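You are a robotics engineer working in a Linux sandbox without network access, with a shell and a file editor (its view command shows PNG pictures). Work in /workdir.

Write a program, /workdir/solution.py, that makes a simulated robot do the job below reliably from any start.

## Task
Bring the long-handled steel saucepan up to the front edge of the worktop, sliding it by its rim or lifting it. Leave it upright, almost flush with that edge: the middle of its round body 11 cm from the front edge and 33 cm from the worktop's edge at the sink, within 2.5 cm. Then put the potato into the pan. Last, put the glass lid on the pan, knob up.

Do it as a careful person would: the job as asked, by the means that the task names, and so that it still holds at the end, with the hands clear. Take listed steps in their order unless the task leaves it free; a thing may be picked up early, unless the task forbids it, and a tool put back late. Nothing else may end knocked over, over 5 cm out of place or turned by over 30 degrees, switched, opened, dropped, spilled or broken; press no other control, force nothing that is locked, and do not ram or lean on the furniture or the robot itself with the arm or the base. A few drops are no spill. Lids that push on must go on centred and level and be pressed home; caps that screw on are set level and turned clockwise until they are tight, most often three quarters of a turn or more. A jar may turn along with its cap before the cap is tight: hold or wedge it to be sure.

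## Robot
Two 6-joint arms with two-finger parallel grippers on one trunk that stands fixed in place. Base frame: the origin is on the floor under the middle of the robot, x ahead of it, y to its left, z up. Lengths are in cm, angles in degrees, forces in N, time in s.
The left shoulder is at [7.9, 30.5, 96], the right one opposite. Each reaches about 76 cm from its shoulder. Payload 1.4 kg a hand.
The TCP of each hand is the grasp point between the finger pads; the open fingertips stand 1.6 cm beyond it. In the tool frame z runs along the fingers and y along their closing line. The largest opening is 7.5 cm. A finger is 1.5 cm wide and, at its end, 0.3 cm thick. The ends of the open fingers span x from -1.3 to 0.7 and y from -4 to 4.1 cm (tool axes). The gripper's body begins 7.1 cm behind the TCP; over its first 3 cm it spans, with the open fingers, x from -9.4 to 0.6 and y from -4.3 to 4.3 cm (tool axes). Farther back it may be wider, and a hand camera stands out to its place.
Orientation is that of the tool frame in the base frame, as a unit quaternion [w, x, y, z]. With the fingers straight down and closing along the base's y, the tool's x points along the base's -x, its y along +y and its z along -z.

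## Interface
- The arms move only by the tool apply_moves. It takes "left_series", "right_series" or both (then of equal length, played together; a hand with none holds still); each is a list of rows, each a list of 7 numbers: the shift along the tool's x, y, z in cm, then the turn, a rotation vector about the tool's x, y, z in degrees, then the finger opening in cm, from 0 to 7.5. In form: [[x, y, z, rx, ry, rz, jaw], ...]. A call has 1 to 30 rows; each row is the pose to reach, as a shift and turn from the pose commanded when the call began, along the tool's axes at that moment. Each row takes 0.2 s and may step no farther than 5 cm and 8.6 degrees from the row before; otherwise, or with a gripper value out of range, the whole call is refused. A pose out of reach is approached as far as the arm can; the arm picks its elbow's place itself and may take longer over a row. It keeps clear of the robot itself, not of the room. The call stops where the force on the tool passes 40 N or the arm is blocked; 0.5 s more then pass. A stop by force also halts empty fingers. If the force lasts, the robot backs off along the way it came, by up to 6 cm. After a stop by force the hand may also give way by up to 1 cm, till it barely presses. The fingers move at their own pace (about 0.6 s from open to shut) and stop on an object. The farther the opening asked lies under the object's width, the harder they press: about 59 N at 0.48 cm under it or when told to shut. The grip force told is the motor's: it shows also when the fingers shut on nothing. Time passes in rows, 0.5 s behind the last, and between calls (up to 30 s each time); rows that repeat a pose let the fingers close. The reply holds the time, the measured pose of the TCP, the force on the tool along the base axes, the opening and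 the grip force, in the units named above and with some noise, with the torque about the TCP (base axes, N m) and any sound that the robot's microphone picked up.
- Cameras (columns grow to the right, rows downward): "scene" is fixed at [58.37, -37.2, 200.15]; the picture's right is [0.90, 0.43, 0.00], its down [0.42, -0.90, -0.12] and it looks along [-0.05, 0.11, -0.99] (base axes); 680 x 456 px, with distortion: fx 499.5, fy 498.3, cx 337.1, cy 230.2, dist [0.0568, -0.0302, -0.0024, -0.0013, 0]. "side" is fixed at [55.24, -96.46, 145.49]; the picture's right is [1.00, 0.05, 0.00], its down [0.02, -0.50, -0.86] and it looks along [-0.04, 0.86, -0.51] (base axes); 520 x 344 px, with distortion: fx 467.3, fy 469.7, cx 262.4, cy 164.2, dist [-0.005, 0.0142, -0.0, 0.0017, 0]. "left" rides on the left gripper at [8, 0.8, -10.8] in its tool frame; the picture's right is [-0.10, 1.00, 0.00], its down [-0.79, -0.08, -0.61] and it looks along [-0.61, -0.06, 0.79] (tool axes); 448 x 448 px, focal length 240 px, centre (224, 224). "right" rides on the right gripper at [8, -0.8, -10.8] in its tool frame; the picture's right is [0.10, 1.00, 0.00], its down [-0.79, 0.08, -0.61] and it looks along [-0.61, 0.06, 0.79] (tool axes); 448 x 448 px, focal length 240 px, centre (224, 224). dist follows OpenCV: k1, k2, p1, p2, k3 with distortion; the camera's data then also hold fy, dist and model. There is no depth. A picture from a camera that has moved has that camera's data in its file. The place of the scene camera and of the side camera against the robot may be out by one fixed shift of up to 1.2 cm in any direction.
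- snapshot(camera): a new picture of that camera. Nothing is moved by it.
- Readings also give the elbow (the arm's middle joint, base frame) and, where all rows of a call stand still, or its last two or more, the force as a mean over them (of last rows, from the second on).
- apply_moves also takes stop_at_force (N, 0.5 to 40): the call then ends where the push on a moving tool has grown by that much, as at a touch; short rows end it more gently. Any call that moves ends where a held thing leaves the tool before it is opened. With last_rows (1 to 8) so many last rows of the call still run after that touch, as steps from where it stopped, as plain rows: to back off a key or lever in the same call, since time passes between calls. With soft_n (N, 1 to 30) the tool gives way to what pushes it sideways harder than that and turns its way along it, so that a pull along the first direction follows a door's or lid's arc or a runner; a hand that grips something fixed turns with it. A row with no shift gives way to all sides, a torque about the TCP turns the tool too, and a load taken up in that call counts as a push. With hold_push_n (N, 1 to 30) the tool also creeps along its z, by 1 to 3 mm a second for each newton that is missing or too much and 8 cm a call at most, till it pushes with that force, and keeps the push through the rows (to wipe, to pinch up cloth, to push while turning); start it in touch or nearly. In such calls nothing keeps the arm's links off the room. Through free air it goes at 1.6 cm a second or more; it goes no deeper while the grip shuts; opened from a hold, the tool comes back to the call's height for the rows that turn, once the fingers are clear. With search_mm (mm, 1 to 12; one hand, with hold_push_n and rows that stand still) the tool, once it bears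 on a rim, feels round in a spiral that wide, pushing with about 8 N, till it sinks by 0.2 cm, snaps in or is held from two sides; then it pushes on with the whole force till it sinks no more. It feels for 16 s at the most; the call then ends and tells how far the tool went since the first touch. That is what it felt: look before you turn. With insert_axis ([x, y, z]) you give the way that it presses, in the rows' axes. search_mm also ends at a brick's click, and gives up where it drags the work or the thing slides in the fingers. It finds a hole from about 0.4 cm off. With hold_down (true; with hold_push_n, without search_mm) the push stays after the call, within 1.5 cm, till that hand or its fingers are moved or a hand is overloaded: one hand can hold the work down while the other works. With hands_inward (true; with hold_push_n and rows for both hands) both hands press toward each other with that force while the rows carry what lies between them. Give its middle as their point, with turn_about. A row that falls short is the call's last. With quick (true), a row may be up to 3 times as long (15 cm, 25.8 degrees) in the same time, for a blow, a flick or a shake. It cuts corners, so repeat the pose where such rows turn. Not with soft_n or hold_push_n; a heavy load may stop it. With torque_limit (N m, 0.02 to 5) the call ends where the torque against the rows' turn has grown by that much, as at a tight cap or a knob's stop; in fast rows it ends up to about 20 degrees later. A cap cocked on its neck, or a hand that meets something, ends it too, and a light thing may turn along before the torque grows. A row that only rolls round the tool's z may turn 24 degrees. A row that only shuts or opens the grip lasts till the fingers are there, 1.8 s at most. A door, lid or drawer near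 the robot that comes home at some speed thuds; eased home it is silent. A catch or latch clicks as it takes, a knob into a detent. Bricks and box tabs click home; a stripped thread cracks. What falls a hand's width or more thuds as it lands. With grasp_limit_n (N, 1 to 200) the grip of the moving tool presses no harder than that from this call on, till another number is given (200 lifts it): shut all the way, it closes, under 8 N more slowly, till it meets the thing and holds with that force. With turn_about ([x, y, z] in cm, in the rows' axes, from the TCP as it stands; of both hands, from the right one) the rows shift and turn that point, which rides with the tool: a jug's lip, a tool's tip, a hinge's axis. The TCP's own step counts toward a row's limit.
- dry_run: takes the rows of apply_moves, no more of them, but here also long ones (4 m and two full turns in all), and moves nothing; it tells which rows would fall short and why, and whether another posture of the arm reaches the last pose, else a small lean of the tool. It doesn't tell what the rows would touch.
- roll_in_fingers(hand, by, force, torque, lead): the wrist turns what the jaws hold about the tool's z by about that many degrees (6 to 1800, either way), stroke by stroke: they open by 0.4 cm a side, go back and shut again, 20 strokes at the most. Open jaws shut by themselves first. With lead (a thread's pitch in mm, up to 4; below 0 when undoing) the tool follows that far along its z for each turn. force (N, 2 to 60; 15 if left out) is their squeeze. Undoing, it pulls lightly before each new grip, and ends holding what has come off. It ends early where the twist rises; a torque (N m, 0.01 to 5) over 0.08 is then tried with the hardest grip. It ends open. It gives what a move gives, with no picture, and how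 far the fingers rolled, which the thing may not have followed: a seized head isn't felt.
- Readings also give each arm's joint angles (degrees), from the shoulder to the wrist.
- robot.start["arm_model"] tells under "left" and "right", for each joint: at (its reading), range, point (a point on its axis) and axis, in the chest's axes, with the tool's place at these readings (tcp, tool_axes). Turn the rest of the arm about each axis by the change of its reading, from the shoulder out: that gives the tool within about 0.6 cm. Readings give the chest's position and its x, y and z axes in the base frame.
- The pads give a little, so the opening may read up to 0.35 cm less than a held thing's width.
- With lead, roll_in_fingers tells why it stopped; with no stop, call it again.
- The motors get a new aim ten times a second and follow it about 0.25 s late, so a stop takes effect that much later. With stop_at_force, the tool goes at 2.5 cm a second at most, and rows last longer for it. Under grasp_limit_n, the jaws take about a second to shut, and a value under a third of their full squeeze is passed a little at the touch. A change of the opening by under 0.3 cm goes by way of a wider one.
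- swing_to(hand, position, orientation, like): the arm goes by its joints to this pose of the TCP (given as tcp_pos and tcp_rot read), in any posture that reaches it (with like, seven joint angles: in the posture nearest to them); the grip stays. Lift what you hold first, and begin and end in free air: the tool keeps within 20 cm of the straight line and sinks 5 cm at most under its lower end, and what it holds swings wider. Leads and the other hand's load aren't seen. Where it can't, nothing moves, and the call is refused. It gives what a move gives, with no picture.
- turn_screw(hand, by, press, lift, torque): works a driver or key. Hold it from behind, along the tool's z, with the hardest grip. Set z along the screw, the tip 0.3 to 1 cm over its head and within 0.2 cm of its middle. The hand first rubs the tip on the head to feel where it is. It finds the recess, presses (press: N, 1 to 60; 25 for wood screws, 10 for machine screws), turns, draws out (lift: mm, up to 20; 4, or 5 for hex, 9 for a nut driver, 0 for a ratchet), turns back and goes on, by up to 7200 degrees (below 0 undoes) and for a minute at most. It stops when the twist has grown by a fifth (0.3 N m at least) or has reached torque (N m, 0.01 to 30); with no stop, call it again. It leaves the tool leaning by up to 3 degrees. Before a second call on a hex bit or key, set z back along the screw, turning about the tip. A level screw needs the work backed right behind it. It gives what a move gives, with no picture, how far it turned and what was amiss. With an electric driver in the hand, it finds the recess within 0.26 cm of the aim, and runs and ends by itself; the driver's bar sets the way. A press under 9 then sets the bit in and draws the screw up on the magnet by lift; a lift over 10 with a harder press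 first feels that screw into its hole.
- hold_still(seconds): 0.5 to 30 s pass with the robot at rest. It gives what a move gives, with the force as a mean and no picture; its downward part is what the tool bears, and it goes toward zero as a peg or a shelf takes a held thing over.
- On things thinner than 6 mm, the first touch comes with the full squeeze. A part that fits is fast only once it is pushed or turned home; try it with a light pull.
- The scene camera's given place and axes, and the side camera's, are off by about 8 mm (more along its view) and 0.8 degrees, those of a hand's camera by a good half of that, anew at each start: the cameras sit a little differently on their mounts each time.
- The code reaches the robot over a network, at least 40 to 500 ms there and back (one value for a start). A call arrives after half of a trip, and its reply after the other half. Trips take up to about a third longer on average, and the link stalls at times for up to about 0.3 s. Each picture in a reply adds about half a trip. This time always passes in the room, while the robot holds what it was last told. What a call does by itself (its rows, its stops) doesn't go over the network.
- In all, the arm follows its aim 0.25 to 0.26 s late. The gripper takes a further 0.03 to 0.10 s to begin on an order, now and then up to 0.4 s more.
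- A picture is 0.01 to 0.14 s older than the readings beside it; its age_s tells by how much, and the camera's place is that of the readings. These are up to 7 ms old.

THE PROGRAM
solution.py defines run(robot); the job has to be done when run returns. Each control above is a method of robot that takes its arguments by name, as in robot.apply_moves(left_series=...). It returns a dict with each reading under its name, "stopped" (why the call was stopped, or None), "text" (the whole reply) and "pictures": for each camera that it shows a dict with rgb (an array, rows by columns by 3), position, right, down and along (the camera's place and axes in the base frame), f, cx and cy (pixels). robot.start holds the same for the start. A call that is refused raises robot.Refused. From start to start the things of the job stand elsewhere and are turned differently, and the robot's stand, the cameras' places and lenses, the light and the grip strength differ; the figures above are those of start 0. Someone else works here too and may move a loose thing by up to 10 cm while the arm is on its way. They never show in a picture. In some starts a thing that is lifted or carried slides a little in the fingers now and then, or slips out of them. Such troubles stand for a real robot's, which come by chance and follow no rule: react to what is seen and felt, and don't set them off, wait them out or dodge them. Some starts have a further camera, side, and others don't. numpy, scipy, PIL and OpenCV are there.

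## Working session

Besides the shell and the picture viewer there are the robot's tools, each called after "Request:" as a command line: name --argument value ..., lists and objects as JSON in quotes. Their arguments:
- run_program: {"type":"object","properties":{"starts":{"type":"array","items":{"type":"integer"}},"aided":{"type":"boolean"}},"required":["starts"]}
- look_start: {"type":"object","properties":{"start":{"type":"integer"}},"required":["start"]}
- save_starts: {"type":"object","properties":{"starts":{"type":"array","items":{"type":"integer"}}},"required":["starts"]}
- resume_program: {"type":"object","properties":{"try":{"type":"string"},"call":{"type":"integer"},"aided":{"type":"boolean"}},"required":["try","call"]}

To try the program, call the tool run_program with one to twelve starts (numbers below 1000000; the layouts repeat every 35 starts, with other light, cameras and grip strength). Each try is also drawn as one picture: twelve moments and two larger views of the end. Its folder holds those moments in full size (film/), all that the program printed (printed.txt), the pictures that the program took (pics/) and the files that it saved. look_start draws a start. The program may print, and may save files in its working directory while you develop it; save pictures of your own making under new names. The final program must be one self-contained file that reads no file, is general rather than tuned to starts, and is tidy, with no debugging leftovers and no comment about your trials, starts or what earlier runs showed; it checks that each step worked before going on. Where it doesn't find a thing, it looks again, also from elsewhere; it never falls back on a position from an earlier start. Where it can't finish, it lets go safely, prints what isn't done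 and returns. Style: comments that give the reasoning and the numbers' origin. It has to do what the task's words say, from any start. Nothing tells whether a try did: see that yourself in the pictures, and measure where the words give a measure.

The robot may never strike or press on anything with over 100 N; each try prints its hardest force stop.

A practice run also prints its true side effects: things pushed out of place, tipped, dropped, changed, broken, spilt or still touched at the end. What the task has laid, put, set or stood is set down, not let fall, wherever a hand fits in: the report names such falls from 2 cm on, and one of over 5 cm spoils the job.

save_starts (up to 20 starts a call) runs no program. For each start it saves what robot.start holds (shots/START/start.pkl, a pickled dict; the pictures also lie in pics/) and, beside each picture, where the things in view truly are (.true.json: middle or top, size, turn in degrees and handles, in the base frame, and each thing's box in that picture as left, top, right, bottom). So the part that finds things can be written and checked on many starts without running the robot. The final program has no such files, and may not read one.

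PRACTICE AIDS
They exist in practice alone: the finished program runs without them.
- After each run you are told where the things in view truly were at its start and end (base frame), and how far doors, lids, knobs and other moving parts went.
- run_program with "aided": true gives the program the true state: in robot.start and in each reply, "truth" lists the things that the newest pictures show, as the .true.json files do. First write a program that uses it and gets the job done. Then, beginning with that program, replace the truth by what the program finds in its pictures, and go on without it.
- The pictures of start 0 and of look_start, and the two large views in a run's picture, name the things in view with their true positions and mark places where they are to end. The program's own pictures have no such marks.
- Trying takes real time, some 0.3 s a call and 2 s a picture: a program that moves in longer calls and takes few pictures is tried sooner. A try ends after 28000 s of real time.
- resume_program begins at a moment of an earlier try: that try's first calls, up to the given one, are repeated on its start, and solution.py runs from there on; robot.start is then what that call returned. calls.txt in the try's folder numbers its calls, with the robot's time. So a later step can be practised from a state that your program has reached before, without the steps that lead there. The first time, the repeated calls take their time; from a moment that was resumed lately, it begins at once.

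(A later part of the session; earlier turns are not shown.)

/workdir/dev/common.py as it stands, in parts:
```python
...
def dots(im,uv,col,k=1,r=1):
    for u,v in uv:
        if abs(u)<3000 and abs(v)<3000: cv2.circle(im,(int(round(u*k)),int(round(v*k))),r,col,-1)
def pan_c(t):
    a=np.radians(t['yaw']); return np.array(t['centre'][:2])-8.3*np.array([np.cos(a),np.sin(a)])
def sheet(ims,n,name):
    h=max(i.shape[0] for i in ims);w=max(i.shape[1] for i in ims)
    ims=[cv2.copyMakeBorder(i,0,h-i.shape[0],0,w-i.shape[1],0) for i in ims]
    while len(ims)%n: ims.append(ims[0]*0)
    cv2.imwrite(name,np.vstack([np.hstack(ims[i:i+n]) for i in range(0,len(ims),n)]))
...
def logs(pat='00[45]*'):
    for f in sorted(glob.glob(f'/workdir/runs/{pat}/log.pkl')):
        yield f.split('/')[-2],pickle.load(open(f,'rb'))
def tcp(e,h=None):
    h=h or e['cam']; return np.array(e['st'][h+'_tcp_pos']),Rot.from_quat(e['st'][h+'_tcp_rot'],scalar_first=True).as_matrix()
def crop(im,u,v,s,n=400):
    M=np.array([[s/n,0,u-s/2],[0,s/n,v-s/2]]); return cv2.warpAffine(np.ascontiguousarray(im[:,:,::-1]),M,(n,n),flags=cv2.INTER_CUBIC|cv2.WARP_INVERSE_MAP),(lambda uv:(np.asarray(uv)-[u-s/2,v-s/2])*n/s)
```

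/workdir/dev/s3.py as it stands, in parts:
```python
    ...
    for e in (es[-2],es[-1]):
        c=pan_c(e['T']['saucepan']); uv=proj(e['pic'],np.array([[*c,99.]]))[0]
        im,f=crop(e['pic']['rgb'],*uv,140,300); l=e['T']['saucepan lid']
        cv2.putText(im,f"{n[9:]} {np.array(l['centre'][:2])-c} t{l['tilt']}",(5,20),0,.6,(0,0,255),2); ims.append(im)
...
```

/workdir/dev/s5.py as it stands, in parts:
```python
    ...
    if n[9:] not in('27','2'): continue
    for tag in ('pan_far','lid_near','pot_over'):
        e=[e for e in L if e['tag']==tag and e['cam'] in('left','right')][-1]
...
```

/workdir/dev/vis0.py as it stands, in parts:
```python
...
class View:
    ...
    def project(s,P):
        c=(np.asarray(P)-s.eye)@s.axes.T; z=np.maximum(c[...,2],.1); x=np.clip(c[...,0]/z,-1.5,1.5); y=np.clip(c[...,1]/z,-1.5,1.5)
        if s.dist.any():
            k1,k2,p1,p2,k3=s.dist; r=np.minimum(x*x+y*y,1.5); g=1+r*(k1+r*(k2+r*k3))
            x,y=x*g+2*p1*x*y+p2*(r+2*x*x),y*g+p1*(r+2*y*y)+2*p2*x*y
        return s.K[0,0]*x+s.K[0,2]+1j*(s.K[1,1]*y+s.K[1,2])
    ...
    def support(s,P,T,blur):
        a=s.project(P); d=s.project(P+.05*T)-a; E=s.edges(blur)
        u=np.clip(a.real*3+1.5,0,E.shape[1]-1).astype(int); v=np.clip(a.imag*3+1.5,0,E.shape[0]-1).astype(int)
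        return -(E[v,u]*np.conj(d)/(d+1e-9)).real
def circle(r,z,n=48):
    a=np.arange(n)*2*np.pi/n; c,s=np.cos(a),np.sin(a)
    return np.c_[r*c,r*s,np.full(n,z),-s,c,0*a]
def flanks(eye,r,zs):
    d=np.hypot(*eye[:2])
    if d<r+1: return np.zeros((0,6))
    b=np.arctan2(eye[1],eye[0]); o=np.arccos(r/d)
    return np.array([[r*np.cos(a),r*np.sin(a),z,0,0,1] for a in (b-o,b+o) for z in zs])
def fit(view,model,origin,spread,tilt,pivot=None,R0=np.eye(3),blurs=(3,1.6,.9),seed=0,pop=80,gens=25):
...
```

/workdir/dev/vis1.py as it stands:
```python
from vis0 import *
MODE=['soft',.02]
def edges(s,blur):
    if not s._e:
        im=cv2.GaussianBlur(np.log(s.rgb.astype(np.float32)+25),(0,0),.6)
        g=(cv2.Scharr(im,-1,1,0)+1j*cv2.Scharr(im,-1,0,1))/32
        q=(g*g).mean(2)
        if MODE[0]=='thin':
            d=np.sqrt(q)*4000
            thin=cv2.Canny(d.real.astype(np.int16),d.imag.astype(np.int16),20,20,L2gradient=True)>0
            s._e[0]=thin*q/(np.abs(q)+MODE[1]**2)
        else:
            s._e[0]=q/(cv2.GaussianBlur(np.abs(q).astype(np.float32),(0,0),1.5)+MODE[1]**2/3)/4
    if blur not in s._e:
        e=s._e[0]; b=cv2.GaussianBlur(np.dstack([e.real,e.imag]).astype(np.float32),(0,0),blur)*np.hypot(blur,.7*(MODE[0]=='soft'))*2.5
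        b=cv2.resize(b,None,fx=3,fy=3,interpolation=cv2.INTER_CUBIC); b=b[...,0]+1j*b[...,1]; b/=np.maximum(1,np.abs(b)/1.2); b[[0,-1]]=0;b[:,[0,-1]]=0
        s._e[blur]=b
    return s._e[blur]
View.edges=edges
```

View /workdir/dev/o.png

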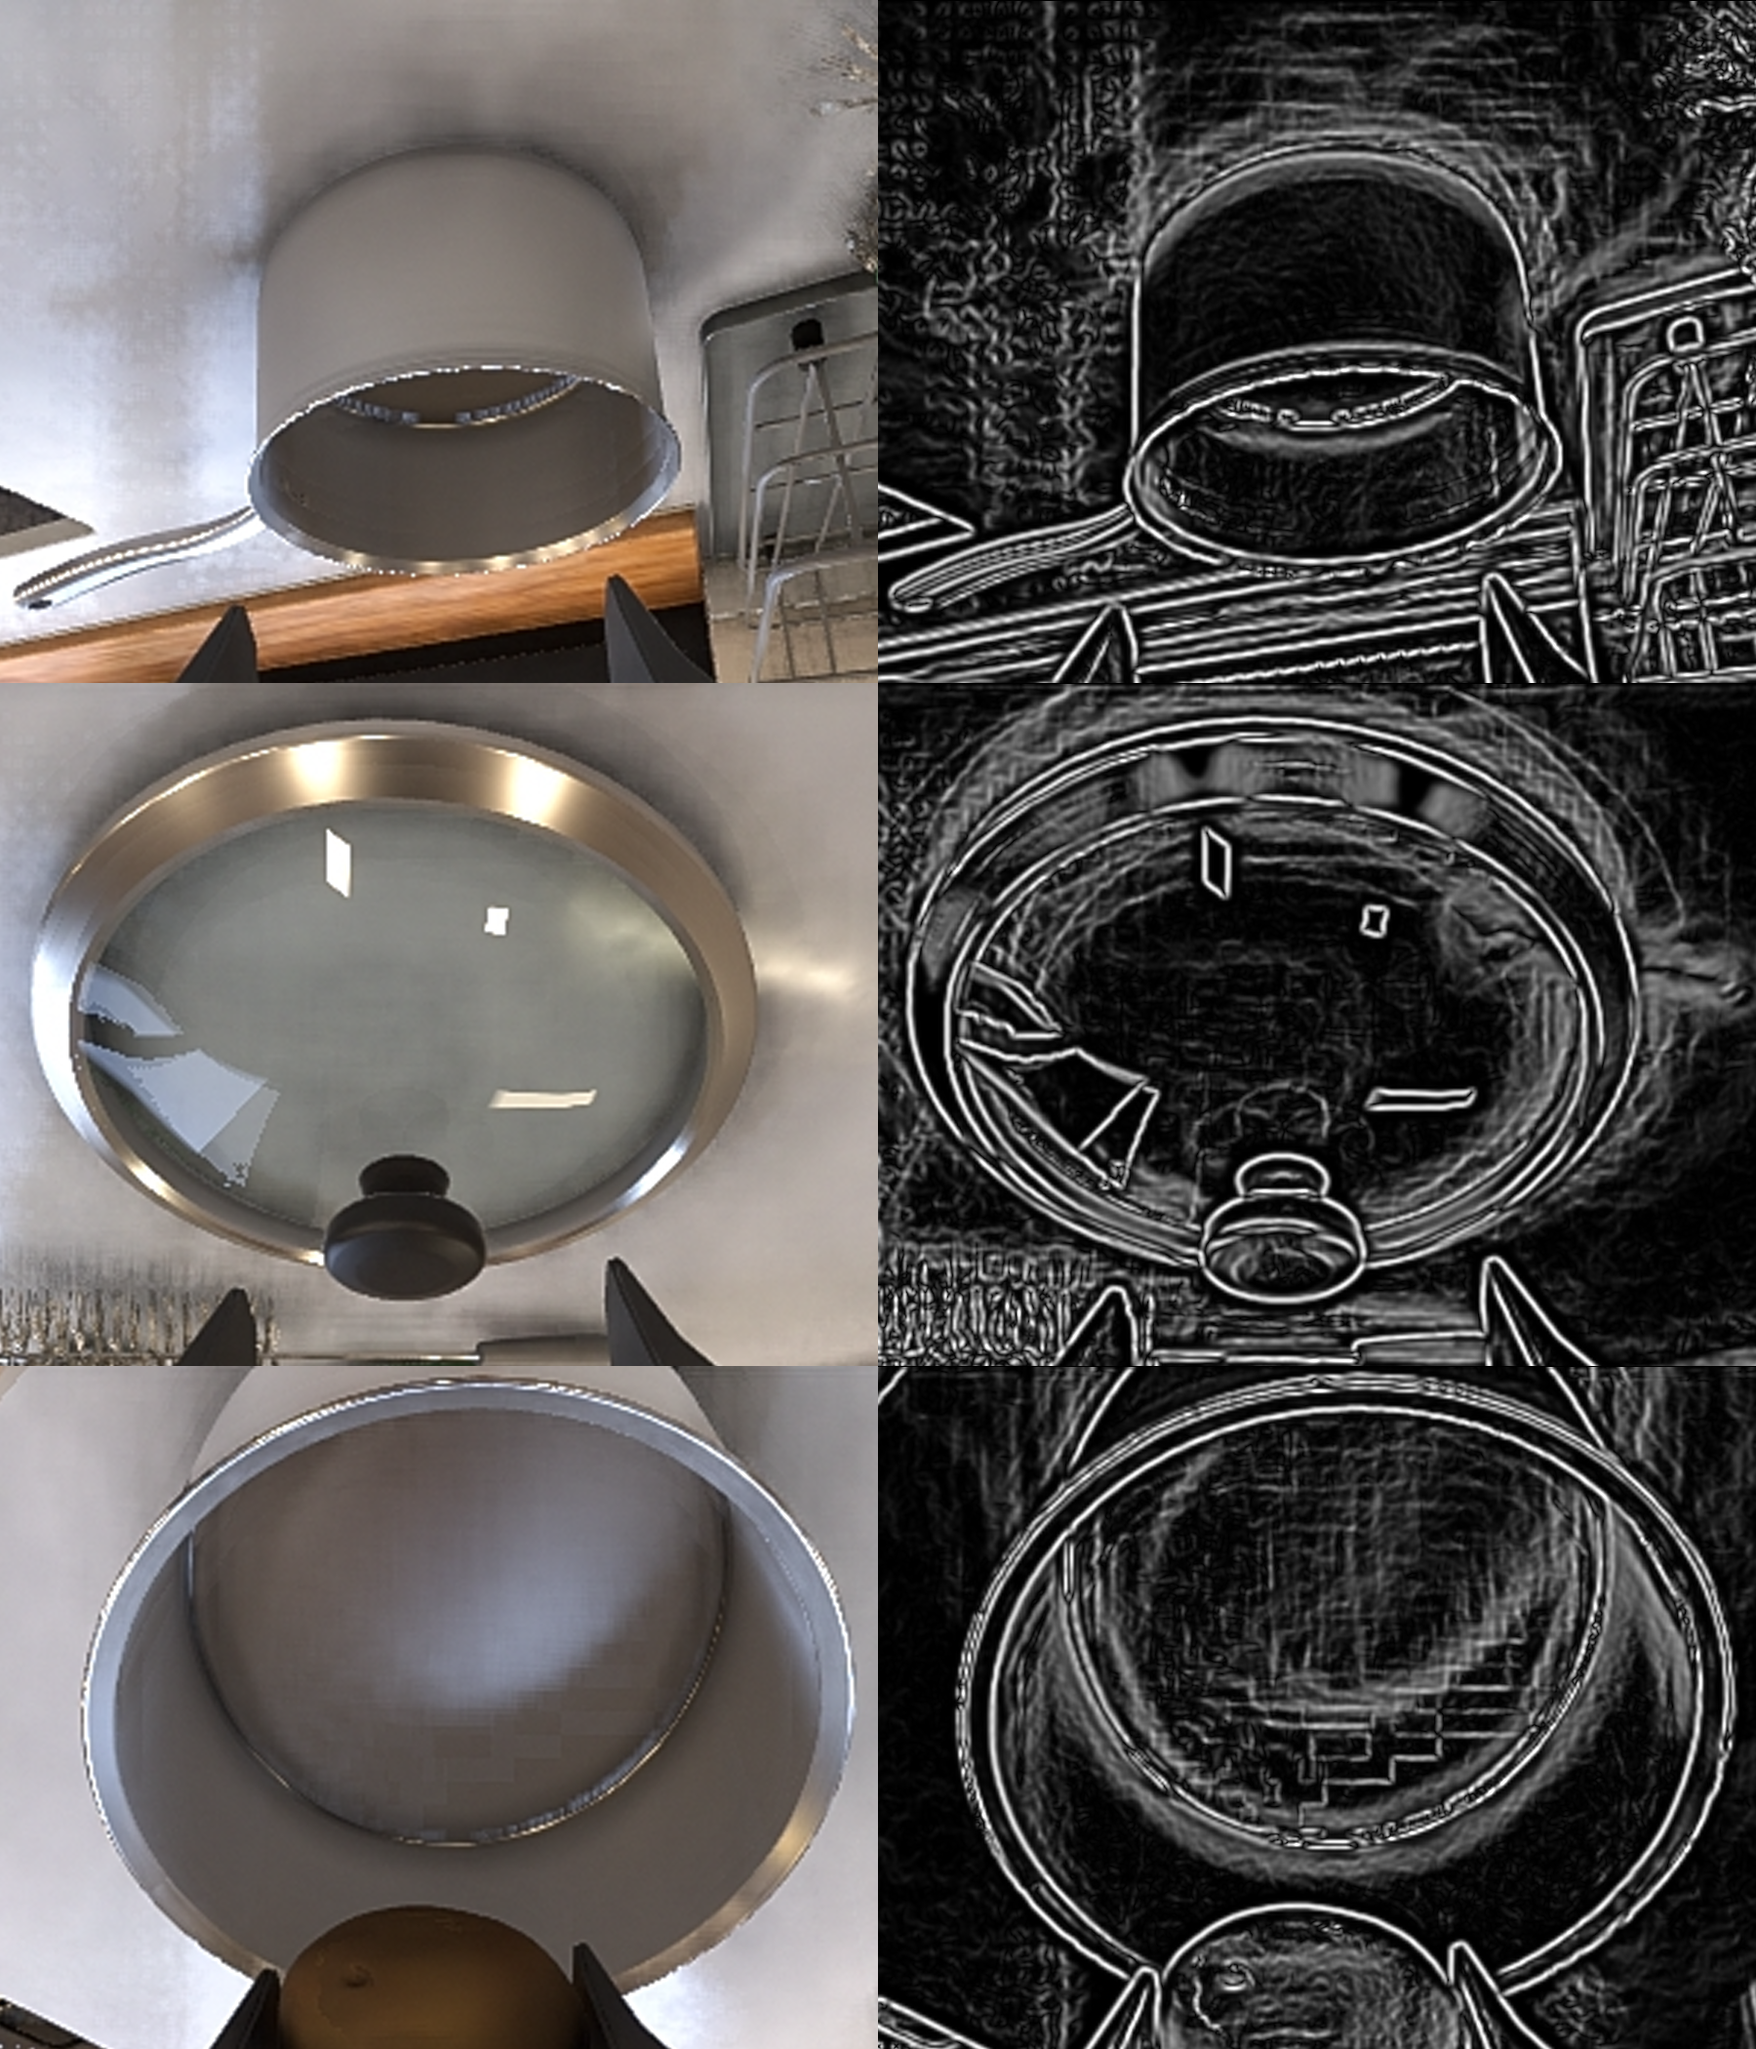

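```bash
cd /workdir/dev; cat > c1.py <<'E'
from common import *
from vis1 import *
import sys,time
def hoop(eye,r,z,n=48,tube=0.,seen='all'):
    M=circle(r,z,n); P=M[:,:3]; to=eye-P
    if tube:
        o=np.cross(M[:,3:],to); P+=tube*o/np.linalg.norm(o,axis=1,keepdims=True)
    if seen=='outside': return M[(to*P)[:,:2].sum(1)>0]
    if seen=='inside': return M[np.linalg.norm((P+to*(0-z)/max(eye[2]-z,.1))[:,:2],axis=1)<8.75]
    return M
PP=dict(r1=8.25,z1=-.6,r2=8.1,z2=-9.,r3=8.45,r4=8.2,z4=-9.3)
LP=dict(z1=1.,r2=8.95,z2=1.35,r3=7.9,z3=1.8,rk=1.4,tk=.6,r6=1.2,z6=3.5)
def pan_m(eye,p=PP): return np.vstack([hoop(eye,8.85,-.05,64),hoop(eye,p['r1'],p['z1'],48,seen='inside'),hoop(eye,p['r2'],p['z2'],40,seen='inside'),flanks(eye,p['r3'],np.arange(-8,-1,1.)),hoop(eye,p['r4'],p['z4'],32,seen='outside')])
def lid_m(eye,p=LP): return np.vstack([hoop(eye,9,p['z1'],48,seen='outside'),hoop(eye,p['r2'],p['z2']),hoop(eye,p['r3'],p['z3']),hoop(eye,p['rk'],5.2,32,p['tk']),hoop(eye,p['r6'],p['z6'],16,seen='outside')])
def draw(v,M,c,R,size=None,n=448,txt=''):
    a=v.project(M[:,:3]@R.T+c); m=(a.real.min()+a.real.max())/2,(a.imag.min()+a.imag.max())/2; size=size or 1.25*max(np.ptp(a.real),np.ptp(a.imag))
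    im,f=crop(v.rgb,*m,size,n); dots(im,f(np.c_[a.real,a.imag]),(0,255,0)); cv2.putText(im,txt,(3,14),0,.45,(0,0,255),1); return im
if __name__=='__main__':
    what=sys.argv[1]; model,par,tags=(pan_m,PP,('pan_far','pot_over')) if what=='pan' else (lid_m,LP,('lid_far','lid_near','lid_at'))
    data=[]
    for n,L in logs():
        for tag in tags:
            e=[e for e in L if e['tag']==tag and e['cam'] in('left','right')][-1]
            c=np.r_[pan_c(e['T']['saucepan']),99.7] if what=='pan' else np.r_[e['T']['saucepan lid']['centre'][:2],90]
            data.append((n[9:]+tag,View(e['pic']),c,tcp(e)[0]))
    for it in range(5):
        t=time.time();F=[fit(v,model,c,.8,3,p,blurs=(3,1.5,.7)) for n,v,c,p in data]; print('t',(time.time()-t)/len(F),np.mean([f[2] for f in F]))
        def total(p):
            s=[]
            for (n,v,_,_),(c,R,_) in zip(data,F):
                M=model((v.eye-c)@R,p); s.append(v.support(M[:,:3]@R.T+c,M[:,3:]@R.T,.7).mean())
            return np.mean(s)
        for k in list(par)*2: par[k]=max(par[k]+np.array([-.3,-.2,-.1,-.05,-.02,0,.02,.05,.1,.2,.3]),key=lambda x:total({**par,k:x}))
        print({k:round(float(v),2) for k,v in par.items()},total(par),flush=True)
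    ims=[]
    for (n,v,c0,p),(c,R,f) in zip(data,F):
        print(n,c-c0,p+R.T@(c-p)-c0,Rot.from_matrix(R).as_rotvec(degrees=True),round(f,2)); ims.append(draw(v,model((v.eye-c)@R),c,R,n=300,txt=n+' %.2f'%f))
    sheet(ims,6,what+'.png')
E
python c1.py pan > pan.txt & python c1.py lid > lid.txt; wait; cat pan.txt lid.txt
```

```text
t 0.5347808813437437 0.4568346466243089
{'z1': 1.0, 'r2': 8.95, 'z2': 1.35, 'r3': 7.9, 'z3': 1.8, 'rk': 1.4, 'tk': 0.6, 'r6': 1.25, 'z6': 3.43} 0.4686109224965898
t 0.18073354011926895 0.46777647982843706
{'z1': 1.0, 'r2': 8.95, 'z2': 1.35, 'r3': 7.9, 'z3': 1.8, 'rk': 1.4, 'tk': 0.6, 'r6': 1.2, 'z6': 3.39} 0.4793912025113383
t 0.17492113357935196 0.4718240096472178
{'z1': 1.0, 'r2': 8.95, 'z2': 1.35, 'r3': 7.9, 'z3': 1.8, 'rk': 1.4, 'tk': 0.6, 'r6': 1.2, 'z6': 3.39} 0.4802889689322943
t 0.16712709573599008 0.4718240096472178
{'z1': 1.0, 'r2': 8.95, 'z2': 1.35, 'r3': 7.9, 'z3': 1.8, 'rk': 1.4, 'tk': 0.6, 'r6': 1.2, 'z6': 3.39} 0.4802889689322943
t 0.13673174075591257 0.4718240096472178
{'z1': 1.0, 'r2': 8.95, 'z2': 1.35, 'r3': 7.9, 'z3': 1.8, 'rk': 1.4, 'tk': 0.6, 'r6': 1.2, 'z6': 3.39} 0.4802889689322943
4lid_far [ 0.36 -0.31  0.91] [ 0.29 -0.62  0.9 ] [ 1.86 -0.45  0.  ] 0.51
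4lid_near [ 1.25 -0.53  0.32] [ 1.14 -0.76  0.29] [ 1.68 -0.86  0.  ] 0.55
4lid_at [ 0.86 -0.39  0.26] [ 1.07 -0.57  0.32] [2.08 2.28 0.  ] 0.44
10lid_far [-1.23  0.69 -0.7 ] [-1.16  0.31 -0.54] [2.04 0.39 0.  ] 0.51
10lid_near [-0.36  0.21 -0.98] [-0.13  0.07 -0.9 ] [0.91 1.5  0.  ] 0.43
10lid_at [-0.12  0.32 -0.98] [ 0.05  0.21 -0.99] [0.93 1.51 0.  ] 0.39
11lid_far [-0.86 -0.44  1.3 ] [-1.32 -0.16  0.92] [-1.84 -3.    0.  ] 0.5
11lid_near [-0.79 -0.08  0.87] [-0.77 -0.05  0.87] [-0.3   0.13  0.  ] 0.48
11lid_at [ 1.25 -0.32  0.04] [ 1.11 -0.03 -0.  ] [-3.1  -1.43  0.  ] 0.38
14lid_far [-0.18 -0.17  1.12] [-0.19 -0.24  1.09] [ 0.45 -0.05  0.  ] 0.54
14lid_near [-0.01  0.17  0.85] [0.   0.11 0.84] [0.48 0.06 0.  ] 0.51
14lid_at [0.48 0.38 0.38] [0.39 0.4  0.37] [-0.19 -0.98  0.  ] 0.41
16lid_far [-0.37 -0.11  0.1 ] [-0.25 -0.22  0.21] [0.63 0.63 0.  ] 0.54
16lid_near [-0.19 -0.25 -0.02] [-0.16 -0.32 -0.  ] [0.47 0.24 0.  ] 0.55
16lid_at [-0.62 -0.29 -0.1 ] [ 0.03 -0.5  -0.13] [2.09 6.6  0.  ] 0.36
18lid_far [-0.79 -0.98 -0.33] [-0.83 -0.86 -0.31] [-0.62 -0.23  0.  ] 0.51
18lid_near [-0.17 -0.4  -0.55] [-0.01 -0.38 -0.51] [-0.13  1.12  0.  ] 0.47
18lid_at [ 0.6   0.78 -2.02] [ 0.56  1.18 -1.98] [-3.01 -0.31  0.  ] 0.34
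2lid_far [-1.18 -0.65 -0.63] [-0.82 -0.33 -0.39] [-1.64  1.87  0.  ] 0.54
2lid_near [-1.16 -0.44 -0.46] [-0.79 -0.18 -0.37] [-1.79  2.53  0.  ] 0.51
2lid_at [-0.98 -0.27 -0.47] [-0.72 -0.08 -0.52] [-1.92  2.53  0.  ] 0.38
23lid_far [-0.58  0.52  1.73] [-0.92  0.03  1.23] [ 3.17 -2.23  0.  ] 0.54
23lid_near [-0.23  0.85  1.15] [-0.54  0.33  0.88] [ 4.34 -2.61  0.  ] 0.47
23lid_at [ 0.12  1.06 -0.29] [ 0.02  0.98 -0.3 ] [ 0.67 -0.82  0.  ] 0.39
26lid_far [ 0.48 -0.12 -1.35] [ 0.32 -0.5  -1.33] [ 1.88 -0.84  0.  ] 0.48
26lid_near [ 0.3   0.25 -1.09] [ 0.76 -0.23 -0.84] [3.19 3.05 0.  ] 0.39
26lid_at [ 0.15 -0.12 -0.77] [ 0.13 -0.17 -0.77] [ 0.45 -0.13  0.  ] 0.37
27lid_far [-1.15 -1.08 -0.8 ] [-0.09 -1.1  -0.13] [0.11 5.63 0.  ] 0.54
27lid_near [-0.02 -1.08 -1.03] [ 0.68 -1.03 -0.8 ] [-0.3   4.49  0.  ] 0.52
27lid_at [ 0.18 -1.08 -0.88] [ 0.75 -1.03 -0.87] [-0.51  5.16  0.  ] 0.44
31lid_far [0.66 0.54 0.47] [0.18 0.18 0.06] [ 1.99 -2.74  0.  ] 0.47
31lid_near [0.57 0.53 0.21] [0.34 0.29 0.09] [ 1.72 -1.71  0.  ] 0.51
31lid_at [ 0.58  0.39 -0.01] [ 0.43  0.24 -0.04] [ 1.57 -1.58  0.  ] 0.41
7lid_far [-0.59 -0.14  0.54] [-0.27  0.49  0.65] [-3.6   1.85  0.  ] 0.56
7lid_near [-0.09 -0.23  0.35] [0.13 0.17 0.38] [-3.03  1.63  0.  ] 0.48
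7lid_at [ 0.4  -0.63  0.03] [ 0.48 -0.3   0.01] [-3.51  0.91  0.  ] 0.53
8lid_far [-1.57  1.11 -0.22] [-1.14  1.39  0.09] [-1.57  2.44  0.  ] 0.51
8lid_near [-0.63  0.7  -0.44] [-0.27  0.98 -0.32] [-1.85  2.46  0.  ] 0.48
8lid_at [-0.51  0.62 -0.44] [-0.28  0.79 -0.44] [-1.73  2.35  0.  ] 0.46
```

View /workdir/dev/pan.png

```text
The path /workdir/dev/pan.png does not exist. Please provide a valid path.
```

```bash
cd /workdir/dev; ls -la *.png *.txt; free -m; python c1.py pan; echo rc $?
```

```text
-rw-r--r-- 1 agent agent 4515785 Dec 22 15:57 lid.png
-rw-r--r-- 1 agent agent    3674 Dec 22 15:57 lid.txt
-rw-r--r-- 1 agent agent 5088958 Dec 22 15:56 o.png
-rw-r--r-- 1 agent agent 4061590 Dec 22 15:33 ov0.png
-rw-r--r-- 1 agent agent 4035568 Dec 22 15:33 ov1.png
-rw-r--r-- 1 agent agent 4082488 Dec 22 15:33 ov2.png
-rw-r--r-- 1 agent agent 4201236 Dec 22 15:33 ov3.png
-rw-r--r-- 1 agent agent 1853483 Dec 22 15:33 ov4.png
-rw-r--r-- 1 agent agent       0 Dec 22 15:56 pan.txt
               total        used        free      shared  buff/cache   available
Mem:            3984         355        3636          13         211        3629
Swap:              0           0           0
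t 0.3934551477432251 0.534262038427184
{'r1': 8.29, 'z1': -0.62, 'r2': 8.13, 'z2': -8.96, 'r3': 8.49, 'r4': 8.02, 'z4': -9.23} 0.5537943228119725
t 0.17390514337099516 0.5695232499826531
{'r1': 8.31, 'z1': -0.62, 'r2': 8.13, 'z2': -8.96, 'r3': 8.49, 'r4': 8.02, 'z4': -9.23} 0.5797758990528421
t 0.15980205169090858 0.5778024627780843
{'r1': 8.31, 'z1': -0.62, 'r2': 8.13, 'z2': -8.96, 'r3': 8.49, 'r4': 8.04, 'z4': -9.21} 0.585943656213288
t 0.1750783553490272 0.5787744757745987
{'r1': 8.31, 'z1': -0.62, 'r2': 8.13, 'z2': -8.96, 'r3': 8.49, 'r4': 8.04, 'z4': -9.21} 0.5861585792963552
t 0.17288464766282302 0.5787744757745987
{'r1': 8.31, 'z1': -0.62, 'r2': 8.13, 'z2': -8.96, 'r3': 8.49, 'r4': 8.04, 'z4': -9.21} 0.5861585792963552
4pan_far [ 0.53  0.16 -0.26] [ 0.33  0.5  -0.32] [-2.1  -1.23  0.  ] 0.72
4pot_over [ 0.4   0.07 -0.28] [ 0.26  0.18 -0.3 ] [-1.25 -1.57  0.  ] 0.56
10pan_far [1.39 0.66 0.55] [1.16 0.86 0.23] [-1.27 -1.5   0.  ] 0.75
10pot_over [ 1.    0.77 -0.4 ] [ 0.93  0.8  -0.42] [-0.4  -0.84  0.  ] 0.47
11pan_far [0.32 0.85 0.37] [0.01 1.18 0.08] [-2.16 -2.03  0.  ] 0.76
11pot_over [0.16 0.39 0.19] [0.01 0.41 0.16] [-0.23 -2.11  0.  ] 0.53
14pan_far [ 0.51 -0.72  0.59] [ 0.32 -0.54  0.22] [-1.16 -1.2   0.  ] 0.67
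14pot_over [ 0.35 -0.3   0.04] [ 0.43 -0.2   0.06] [-1.13  0.95  0.  ] 0.43
16pan_far [0.03 0.29 1.47] [-0.34  0.36  0.91] [-0.53 -2.58  0.  ] 0.73
16pot_over [-0.09  0.36  1.07] [-0.26  0.28  1.01] [ 1.35 -2.79  0.  ] 0.5
18pan_far [-0.27 -0.16 -0.91] [-0.14 -0.12 -0.71] [-0.27  0.82  0.  ] 0.79
18pot_over [-0.43 -0.41 -0.2 ] [-0.4  -0.36 -0.19] [-0.59  0.37  0.  ] 0.45
2pan_far [-1.01  0.39 -1.58] [-0.48  0.53 -1.03] [-0.78  2.87  0.  ] 0.67
2pot_over [-1.    0.93 -0.34] [-0.76  0.98 -0.34] [-0.64  2.68  0.  ] 0.37
23pan_far [ 0.51 -0.19  1.17] [ 0.01 -0.14  0.3 ] [-0.36 -3.53  0.  ] 0.69
23pot_over [-1.54  0.87  1.64] [-1.58  0.82  1.58] [ 0.96 -0.65  0.  ] 0.25
26pan_far [ 0.55  0.02 -2.03] [ 1.   -0.15 -1.43] [0.91 2.42 0.  ] 0.7
26pot_over [ 0.36 -0.54 -1.36] [ 0.64 -0.61 -1.29] [0.71 2.64 0.  ] 0.46
27pan_far [-0.03  0.38 -2.26] [ 0.71  0.11 -1.2 ] [1.5  4.02 0.  ] 0.71
27pot_over [ 0.04  0.65 -0.76] [ 0.34  0.36 -0.71] [2.79 2.86 0.  ] 0.51
31pan_far [ 0.9  -0.54  0.77] [ 0.47 -0.6   0.18] [ 0.4  -2.82  0.  ] 0.65
31pot_over [-0.3   0.02 -0.44] [-0.29 -0.09 -0.45] [1.21 0.15 0.  ] 0.46
7pan_far [-0.19 -0.02 -1.41] [-0.03  0.18 -1.15] [-1.08  0.86  0.  ] 0.77
7pot_over [-0.25 -0.57 -0.79] [-0.19 -0.52 -0.78] [-0.47  0.57  0.  ] 0.39
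8pan_far [ 0.53 -0.14 -1.13] [ 0.71 -0.35 -0.98] [1.17 0.99 0.  ] 0.63
8pot_over [ 0.31 -0.22 -0.84] [ 0.39 -0.33 -0.83] [1.11 0.76 0.  ] 0.42
rc 0
```

View /workdir/dev/lid.png

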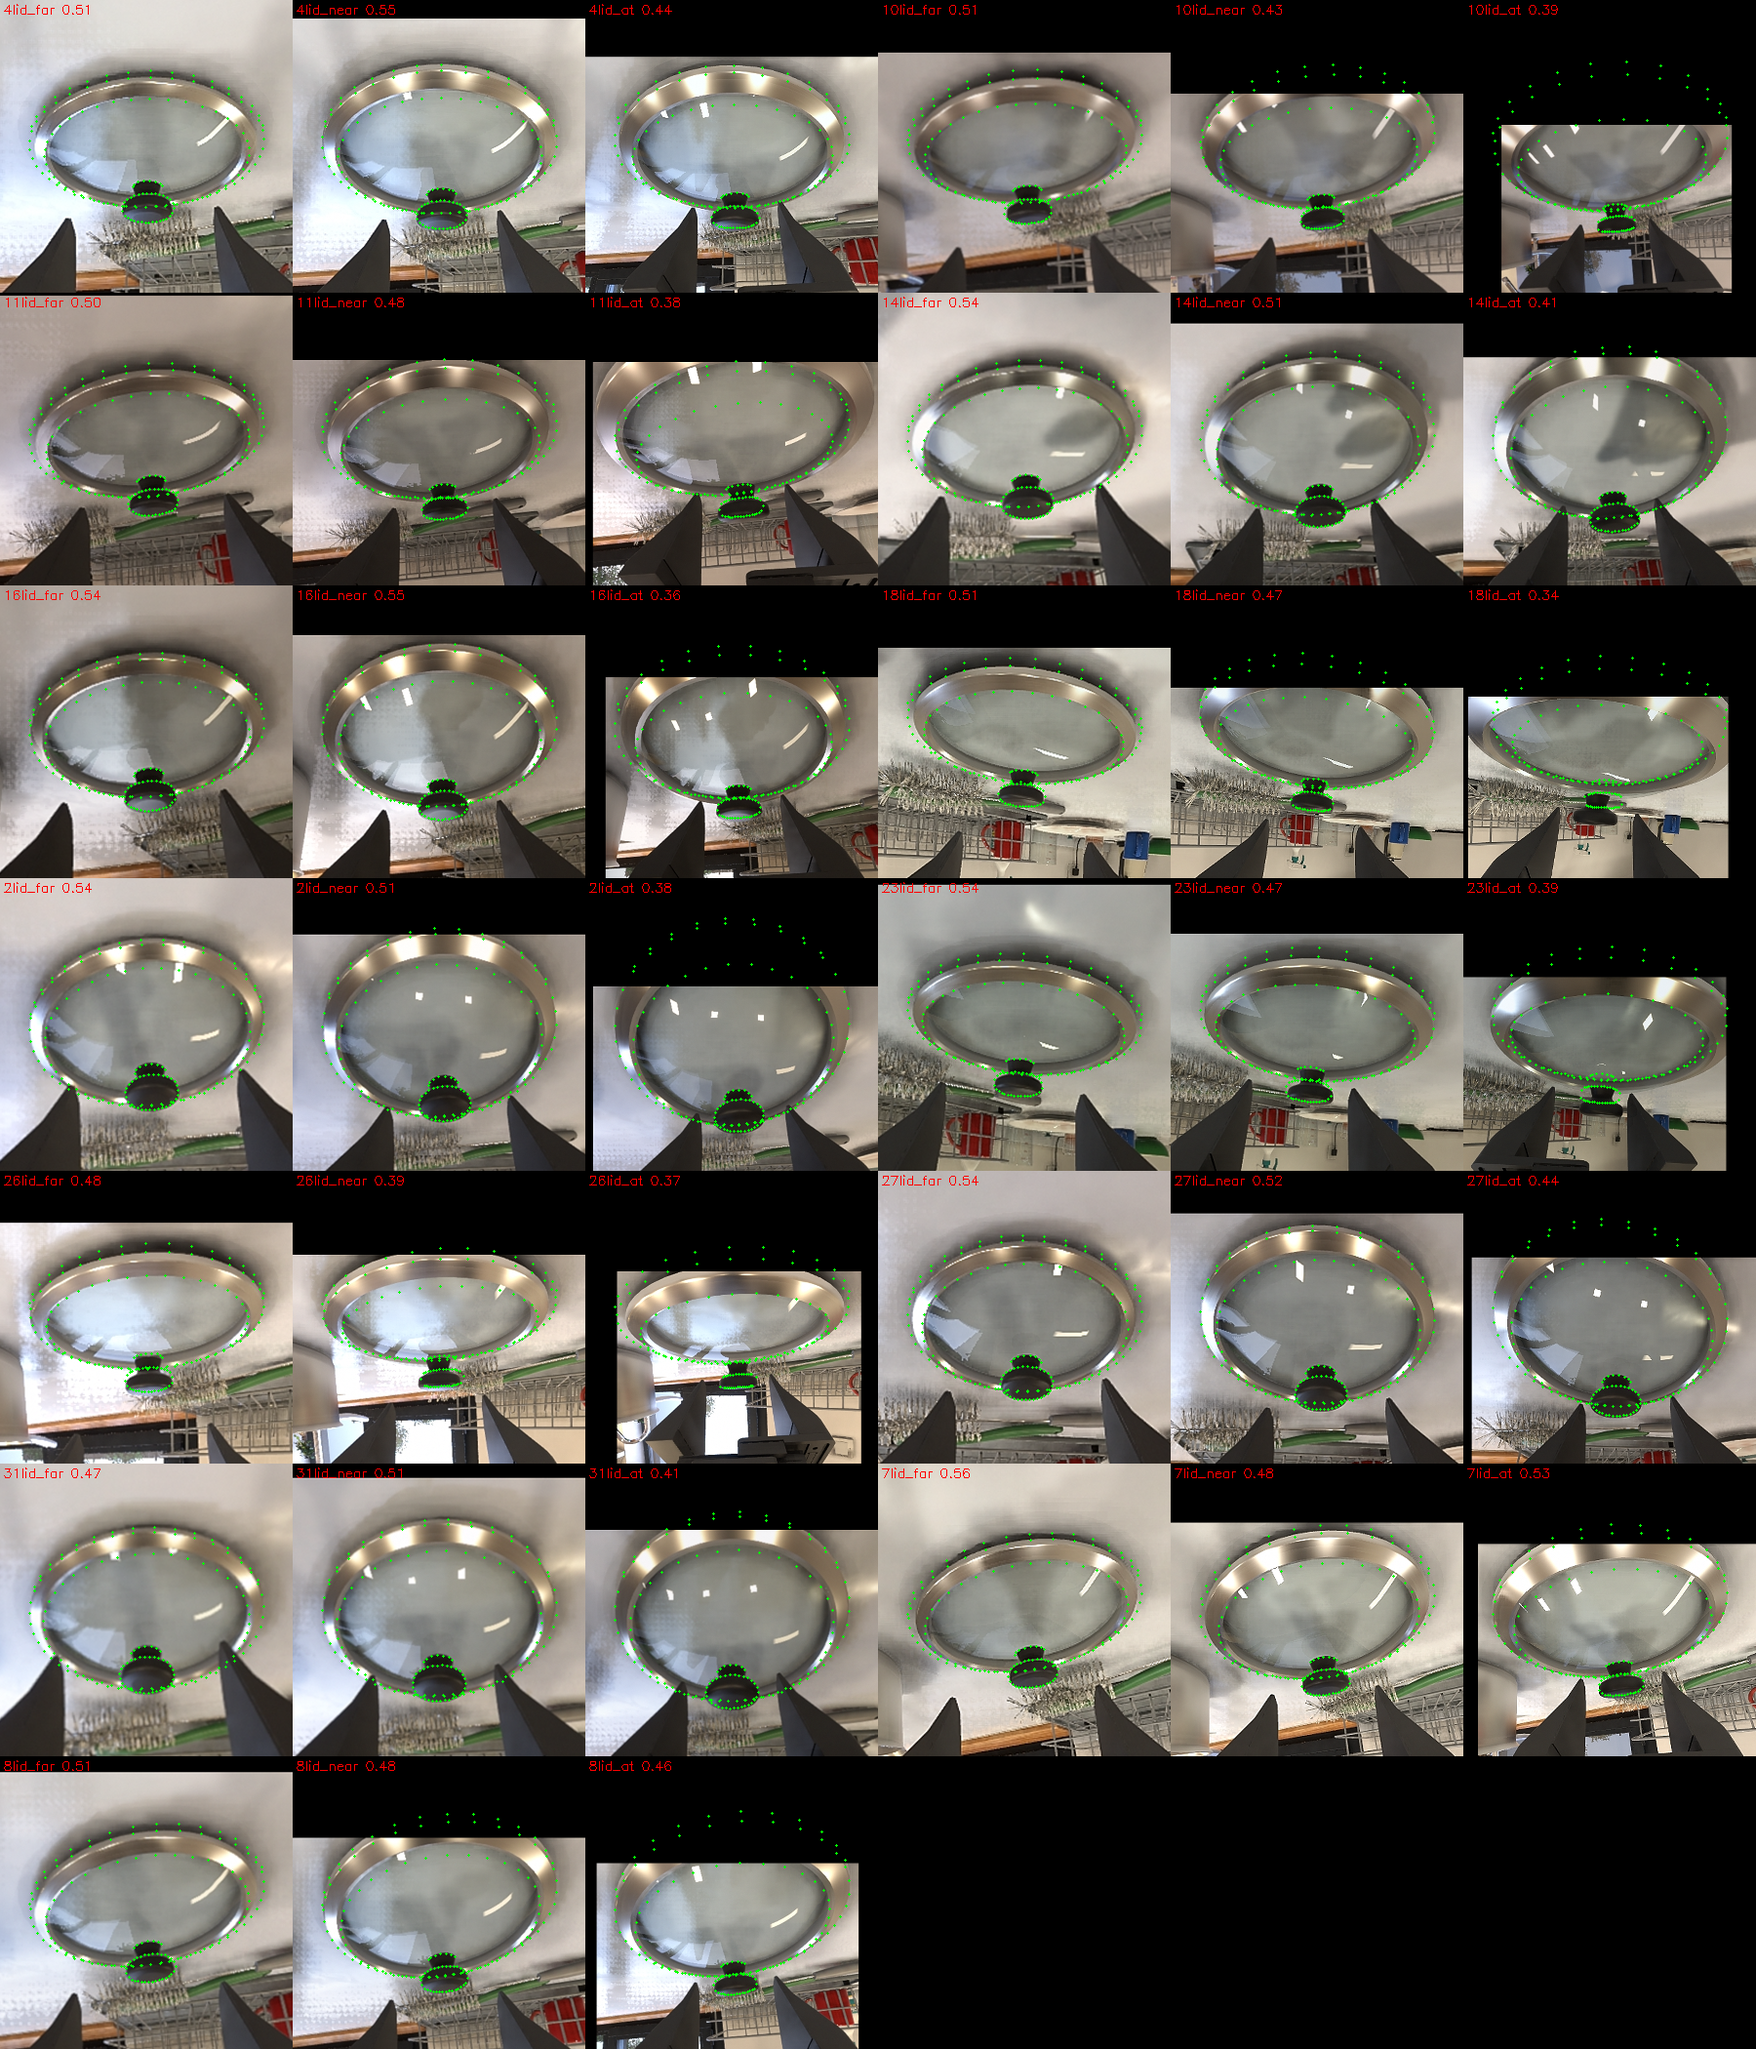

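```bash
cd /workdir/dev; cat > c2.py <<'E'
from c1 import *
import itertools
data=[]
for n,L in logs():
    if n[9:] not in ('4','27','16','7','14','8'): continue
    for tag in ('lid_near',):
        e=[e for e in L if e['tag']==tag and e['cam'] in('left','right')][-1]
        data.append((n[9:]+tag,View(e['pic']),np.r_[e['T']['saucepan lid']['centre'][:2],90],tcp(e)[0]))
res=[]
for r3,dz,dz2 in itertools.product((7.5,7.7,7.9,8.1),(.3,.5,.7,.9),(.25,.45)):
    m=lambda eye: np.vstack([hoop(eye,9,1,48,seen='outside'),hoop(eye,8.97,1+dz2),hoop(eye,r3,1+dz2+dz)])
    F=[fit(v,m,c,.8,3,p,blurs=(3,1.5,.7)) for n,v,c,p in data]; res.append((np.mean([f[2] for f in F]),r3,dz,dz2,F)); print(res[-1][:4],flush=True)
F=max(res,key=lambda x:x[0])[4]
rs=np.arange(0.5,9.6,.05); zs=np.arange(6.5,-.5,-.05); ims=[]
for seen in ('all','outside'):
    S=np.zeros((len(zs),len(rs)))
    for (n,v,_,_),(c,R,_) in zip(data,F):
        for i,z in enumerate(zs):
            for j,r in enumerate(rs):
                M=hoop((v.eye-c)@R,r,z,48,seen=seen); S[i,j]+=v.support(M[:,:3]@R.T+c,M[:,3:]@R.T,.7).mean()/len(data)
    from scipy.ndimage import maximum_filter
    for i,j in zip(*np.nonzero((S==maximum_filter(S,5))&(S>.35))): print(seen,round(rs[j],2),round(zs[i],2),round(S[i,j],2))
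E
python c2.py
```

```text
(np.float64(0.4479562152640825), 7.5, 0.3, 0.25)
(np.float64(0.45286069260242773), 7.5, 0.3, 0.45)
(np.float64(0.43530776835143686), 7.5, 0.5, 0.25)
(np.float64(0.436582404448615), 7.5, 0.5, 0.45)
(np.float64(0.4593079008423268), 7.5, 0.7, 0.25)
(np.float64(0.44413575610750927), 7.5, 0.7, 0.45)
(np.float64(0.445129619321362), 7.5, 0.9, 0.25)
(np.float64(0.4358354794864463), 7.5, 0.9, 0.45)
(np.float64(0.4670370018140923), 7.7, 0.3, 0.25)
(np.float64(0.4845450149838042), 7.7, 0.3, 0.45)
(np.float64(0.4614294804077235), 7.7, 0.5, 0.25)
(np.float64(0.4634663349602894), 7.7, 0.5, 0.45)
(np.float64(0.4773830708781625), 7.7, 0.7, 0.25)
(np.float64(0.4804889034928043), 7.7, 0.7, 0.45)
(np.float64(0.4561589718044005), 7.7, 0.9, 0.25)
(np.float64(0.4579055321587628), 7.7, 0.9, 0.45)
(np.float64(0.500218873665579), 7.9, 0.3, 0.25)
(np.float64(0.49964313793737775), 7.9, 0.3, 0.45)
(np.float64(0.49750578582757), 7.9, 0.5, 0.25)
(np.float64(0.5014812586449889), 7.9, 0.5, 0.45)
(np.float64(0.490931643150106), 7.9, 0.7, 0.25)
(np.float64(0.47981283506973155), 7.9, 0.7, 0.45)
(np.float64(0.4668753770736935), 7.9, 0.9, 0.25)
(np.float64(0.46059364037018774), 7.9, 0.9, 0.45)
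(np.float64(0.517452946490744), 8.1, 0.3, 0.25)
(np.float64(0.5254724213048031), 8.1, 0.3, 0.45)
(np.float64(0.5548909017591185), 8.1, 0.5, 0.25)
(np.float64(0.5566866296751248), 8.1, 0.5, 0.45)
(np.float64(0.48921966532139566), 8.1, 0.7, 0.25)
(np.float64(0.5014029895416154), 8.1, 0.7, 0.45)
(np.float64(0.4744557103563414), 8.1, 0.9, 0.25)
(np.float64(0.46552047963743837), 8.1, 0.9, 0.45)
all 2.0 6.05 0.4
all 7.7 2.15 0.38
all 8.1 1.95 0.64
all 8.85 1.65 0.47
all 7.8 1.6 0.46
all 8.95 1.45 0.54
outside 1.2 6.35 0.47
outside 1.9 5.95 0.45
outside 0.8 5.25 0.36
outside 1.05 4.3 0.52
outside 9.3 2.25 0.36
outside 9.5 2.1 0.37
outside 8.1 1.95 0.69
outside 8.9 1.8 0.55
outside 7.85 1.65 0.45
outside 8.9 1.35 0.7
outside 9.05 1.15 0.4
outside 8.7 0.7 0.38
```

```bash
cd /workdir/dev; cat > c3.py <<'E'
from c1 import *
ims=[]
for n,L in logs():
    if n[9:] not in ('4','26'): continue
    for tag in (('lid_near',) if n[9:]=='4' else ('lid_far','lid_at')):
        e=[e for e in L if e['tag']==tag and e['cam'] in('left','right')][-1]
        v=View(e['pic']);c=np.r_[e['T']['saucepan lid']['centre'][:2],90]
        m=lambda eye: np.vstack([hoop(eye,9,1,48,seen='outside'),hoop(eye,9,1.42),hoop(eye,8.15,1.7)])
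        c,R,f=fit(v,m,c,.8,3,tcp(e)[0],blurs=(3,1.5,.7),pop=200,gens=40); print(f)
        M=m((v.eye-c)@R);a=v.project(M[:,:3]@R.T+c)
        im=cv2.resize(e['pic']['rgb'][:,:,::-1],None,fx=4,fy=4,interpolation=cv2.INTER_CUBIC); dots(im,np.c_[a.real+.375,a.imag+.375],(0,255,0),4,2)
        if tag!='lid_at': ims.append(im[60:960,200:1600])
sheet(ims,1,'o.png')
E
python c3.py
```

```text
0.5560577420663882
0.5113771604888965
0.49653275752725834
```

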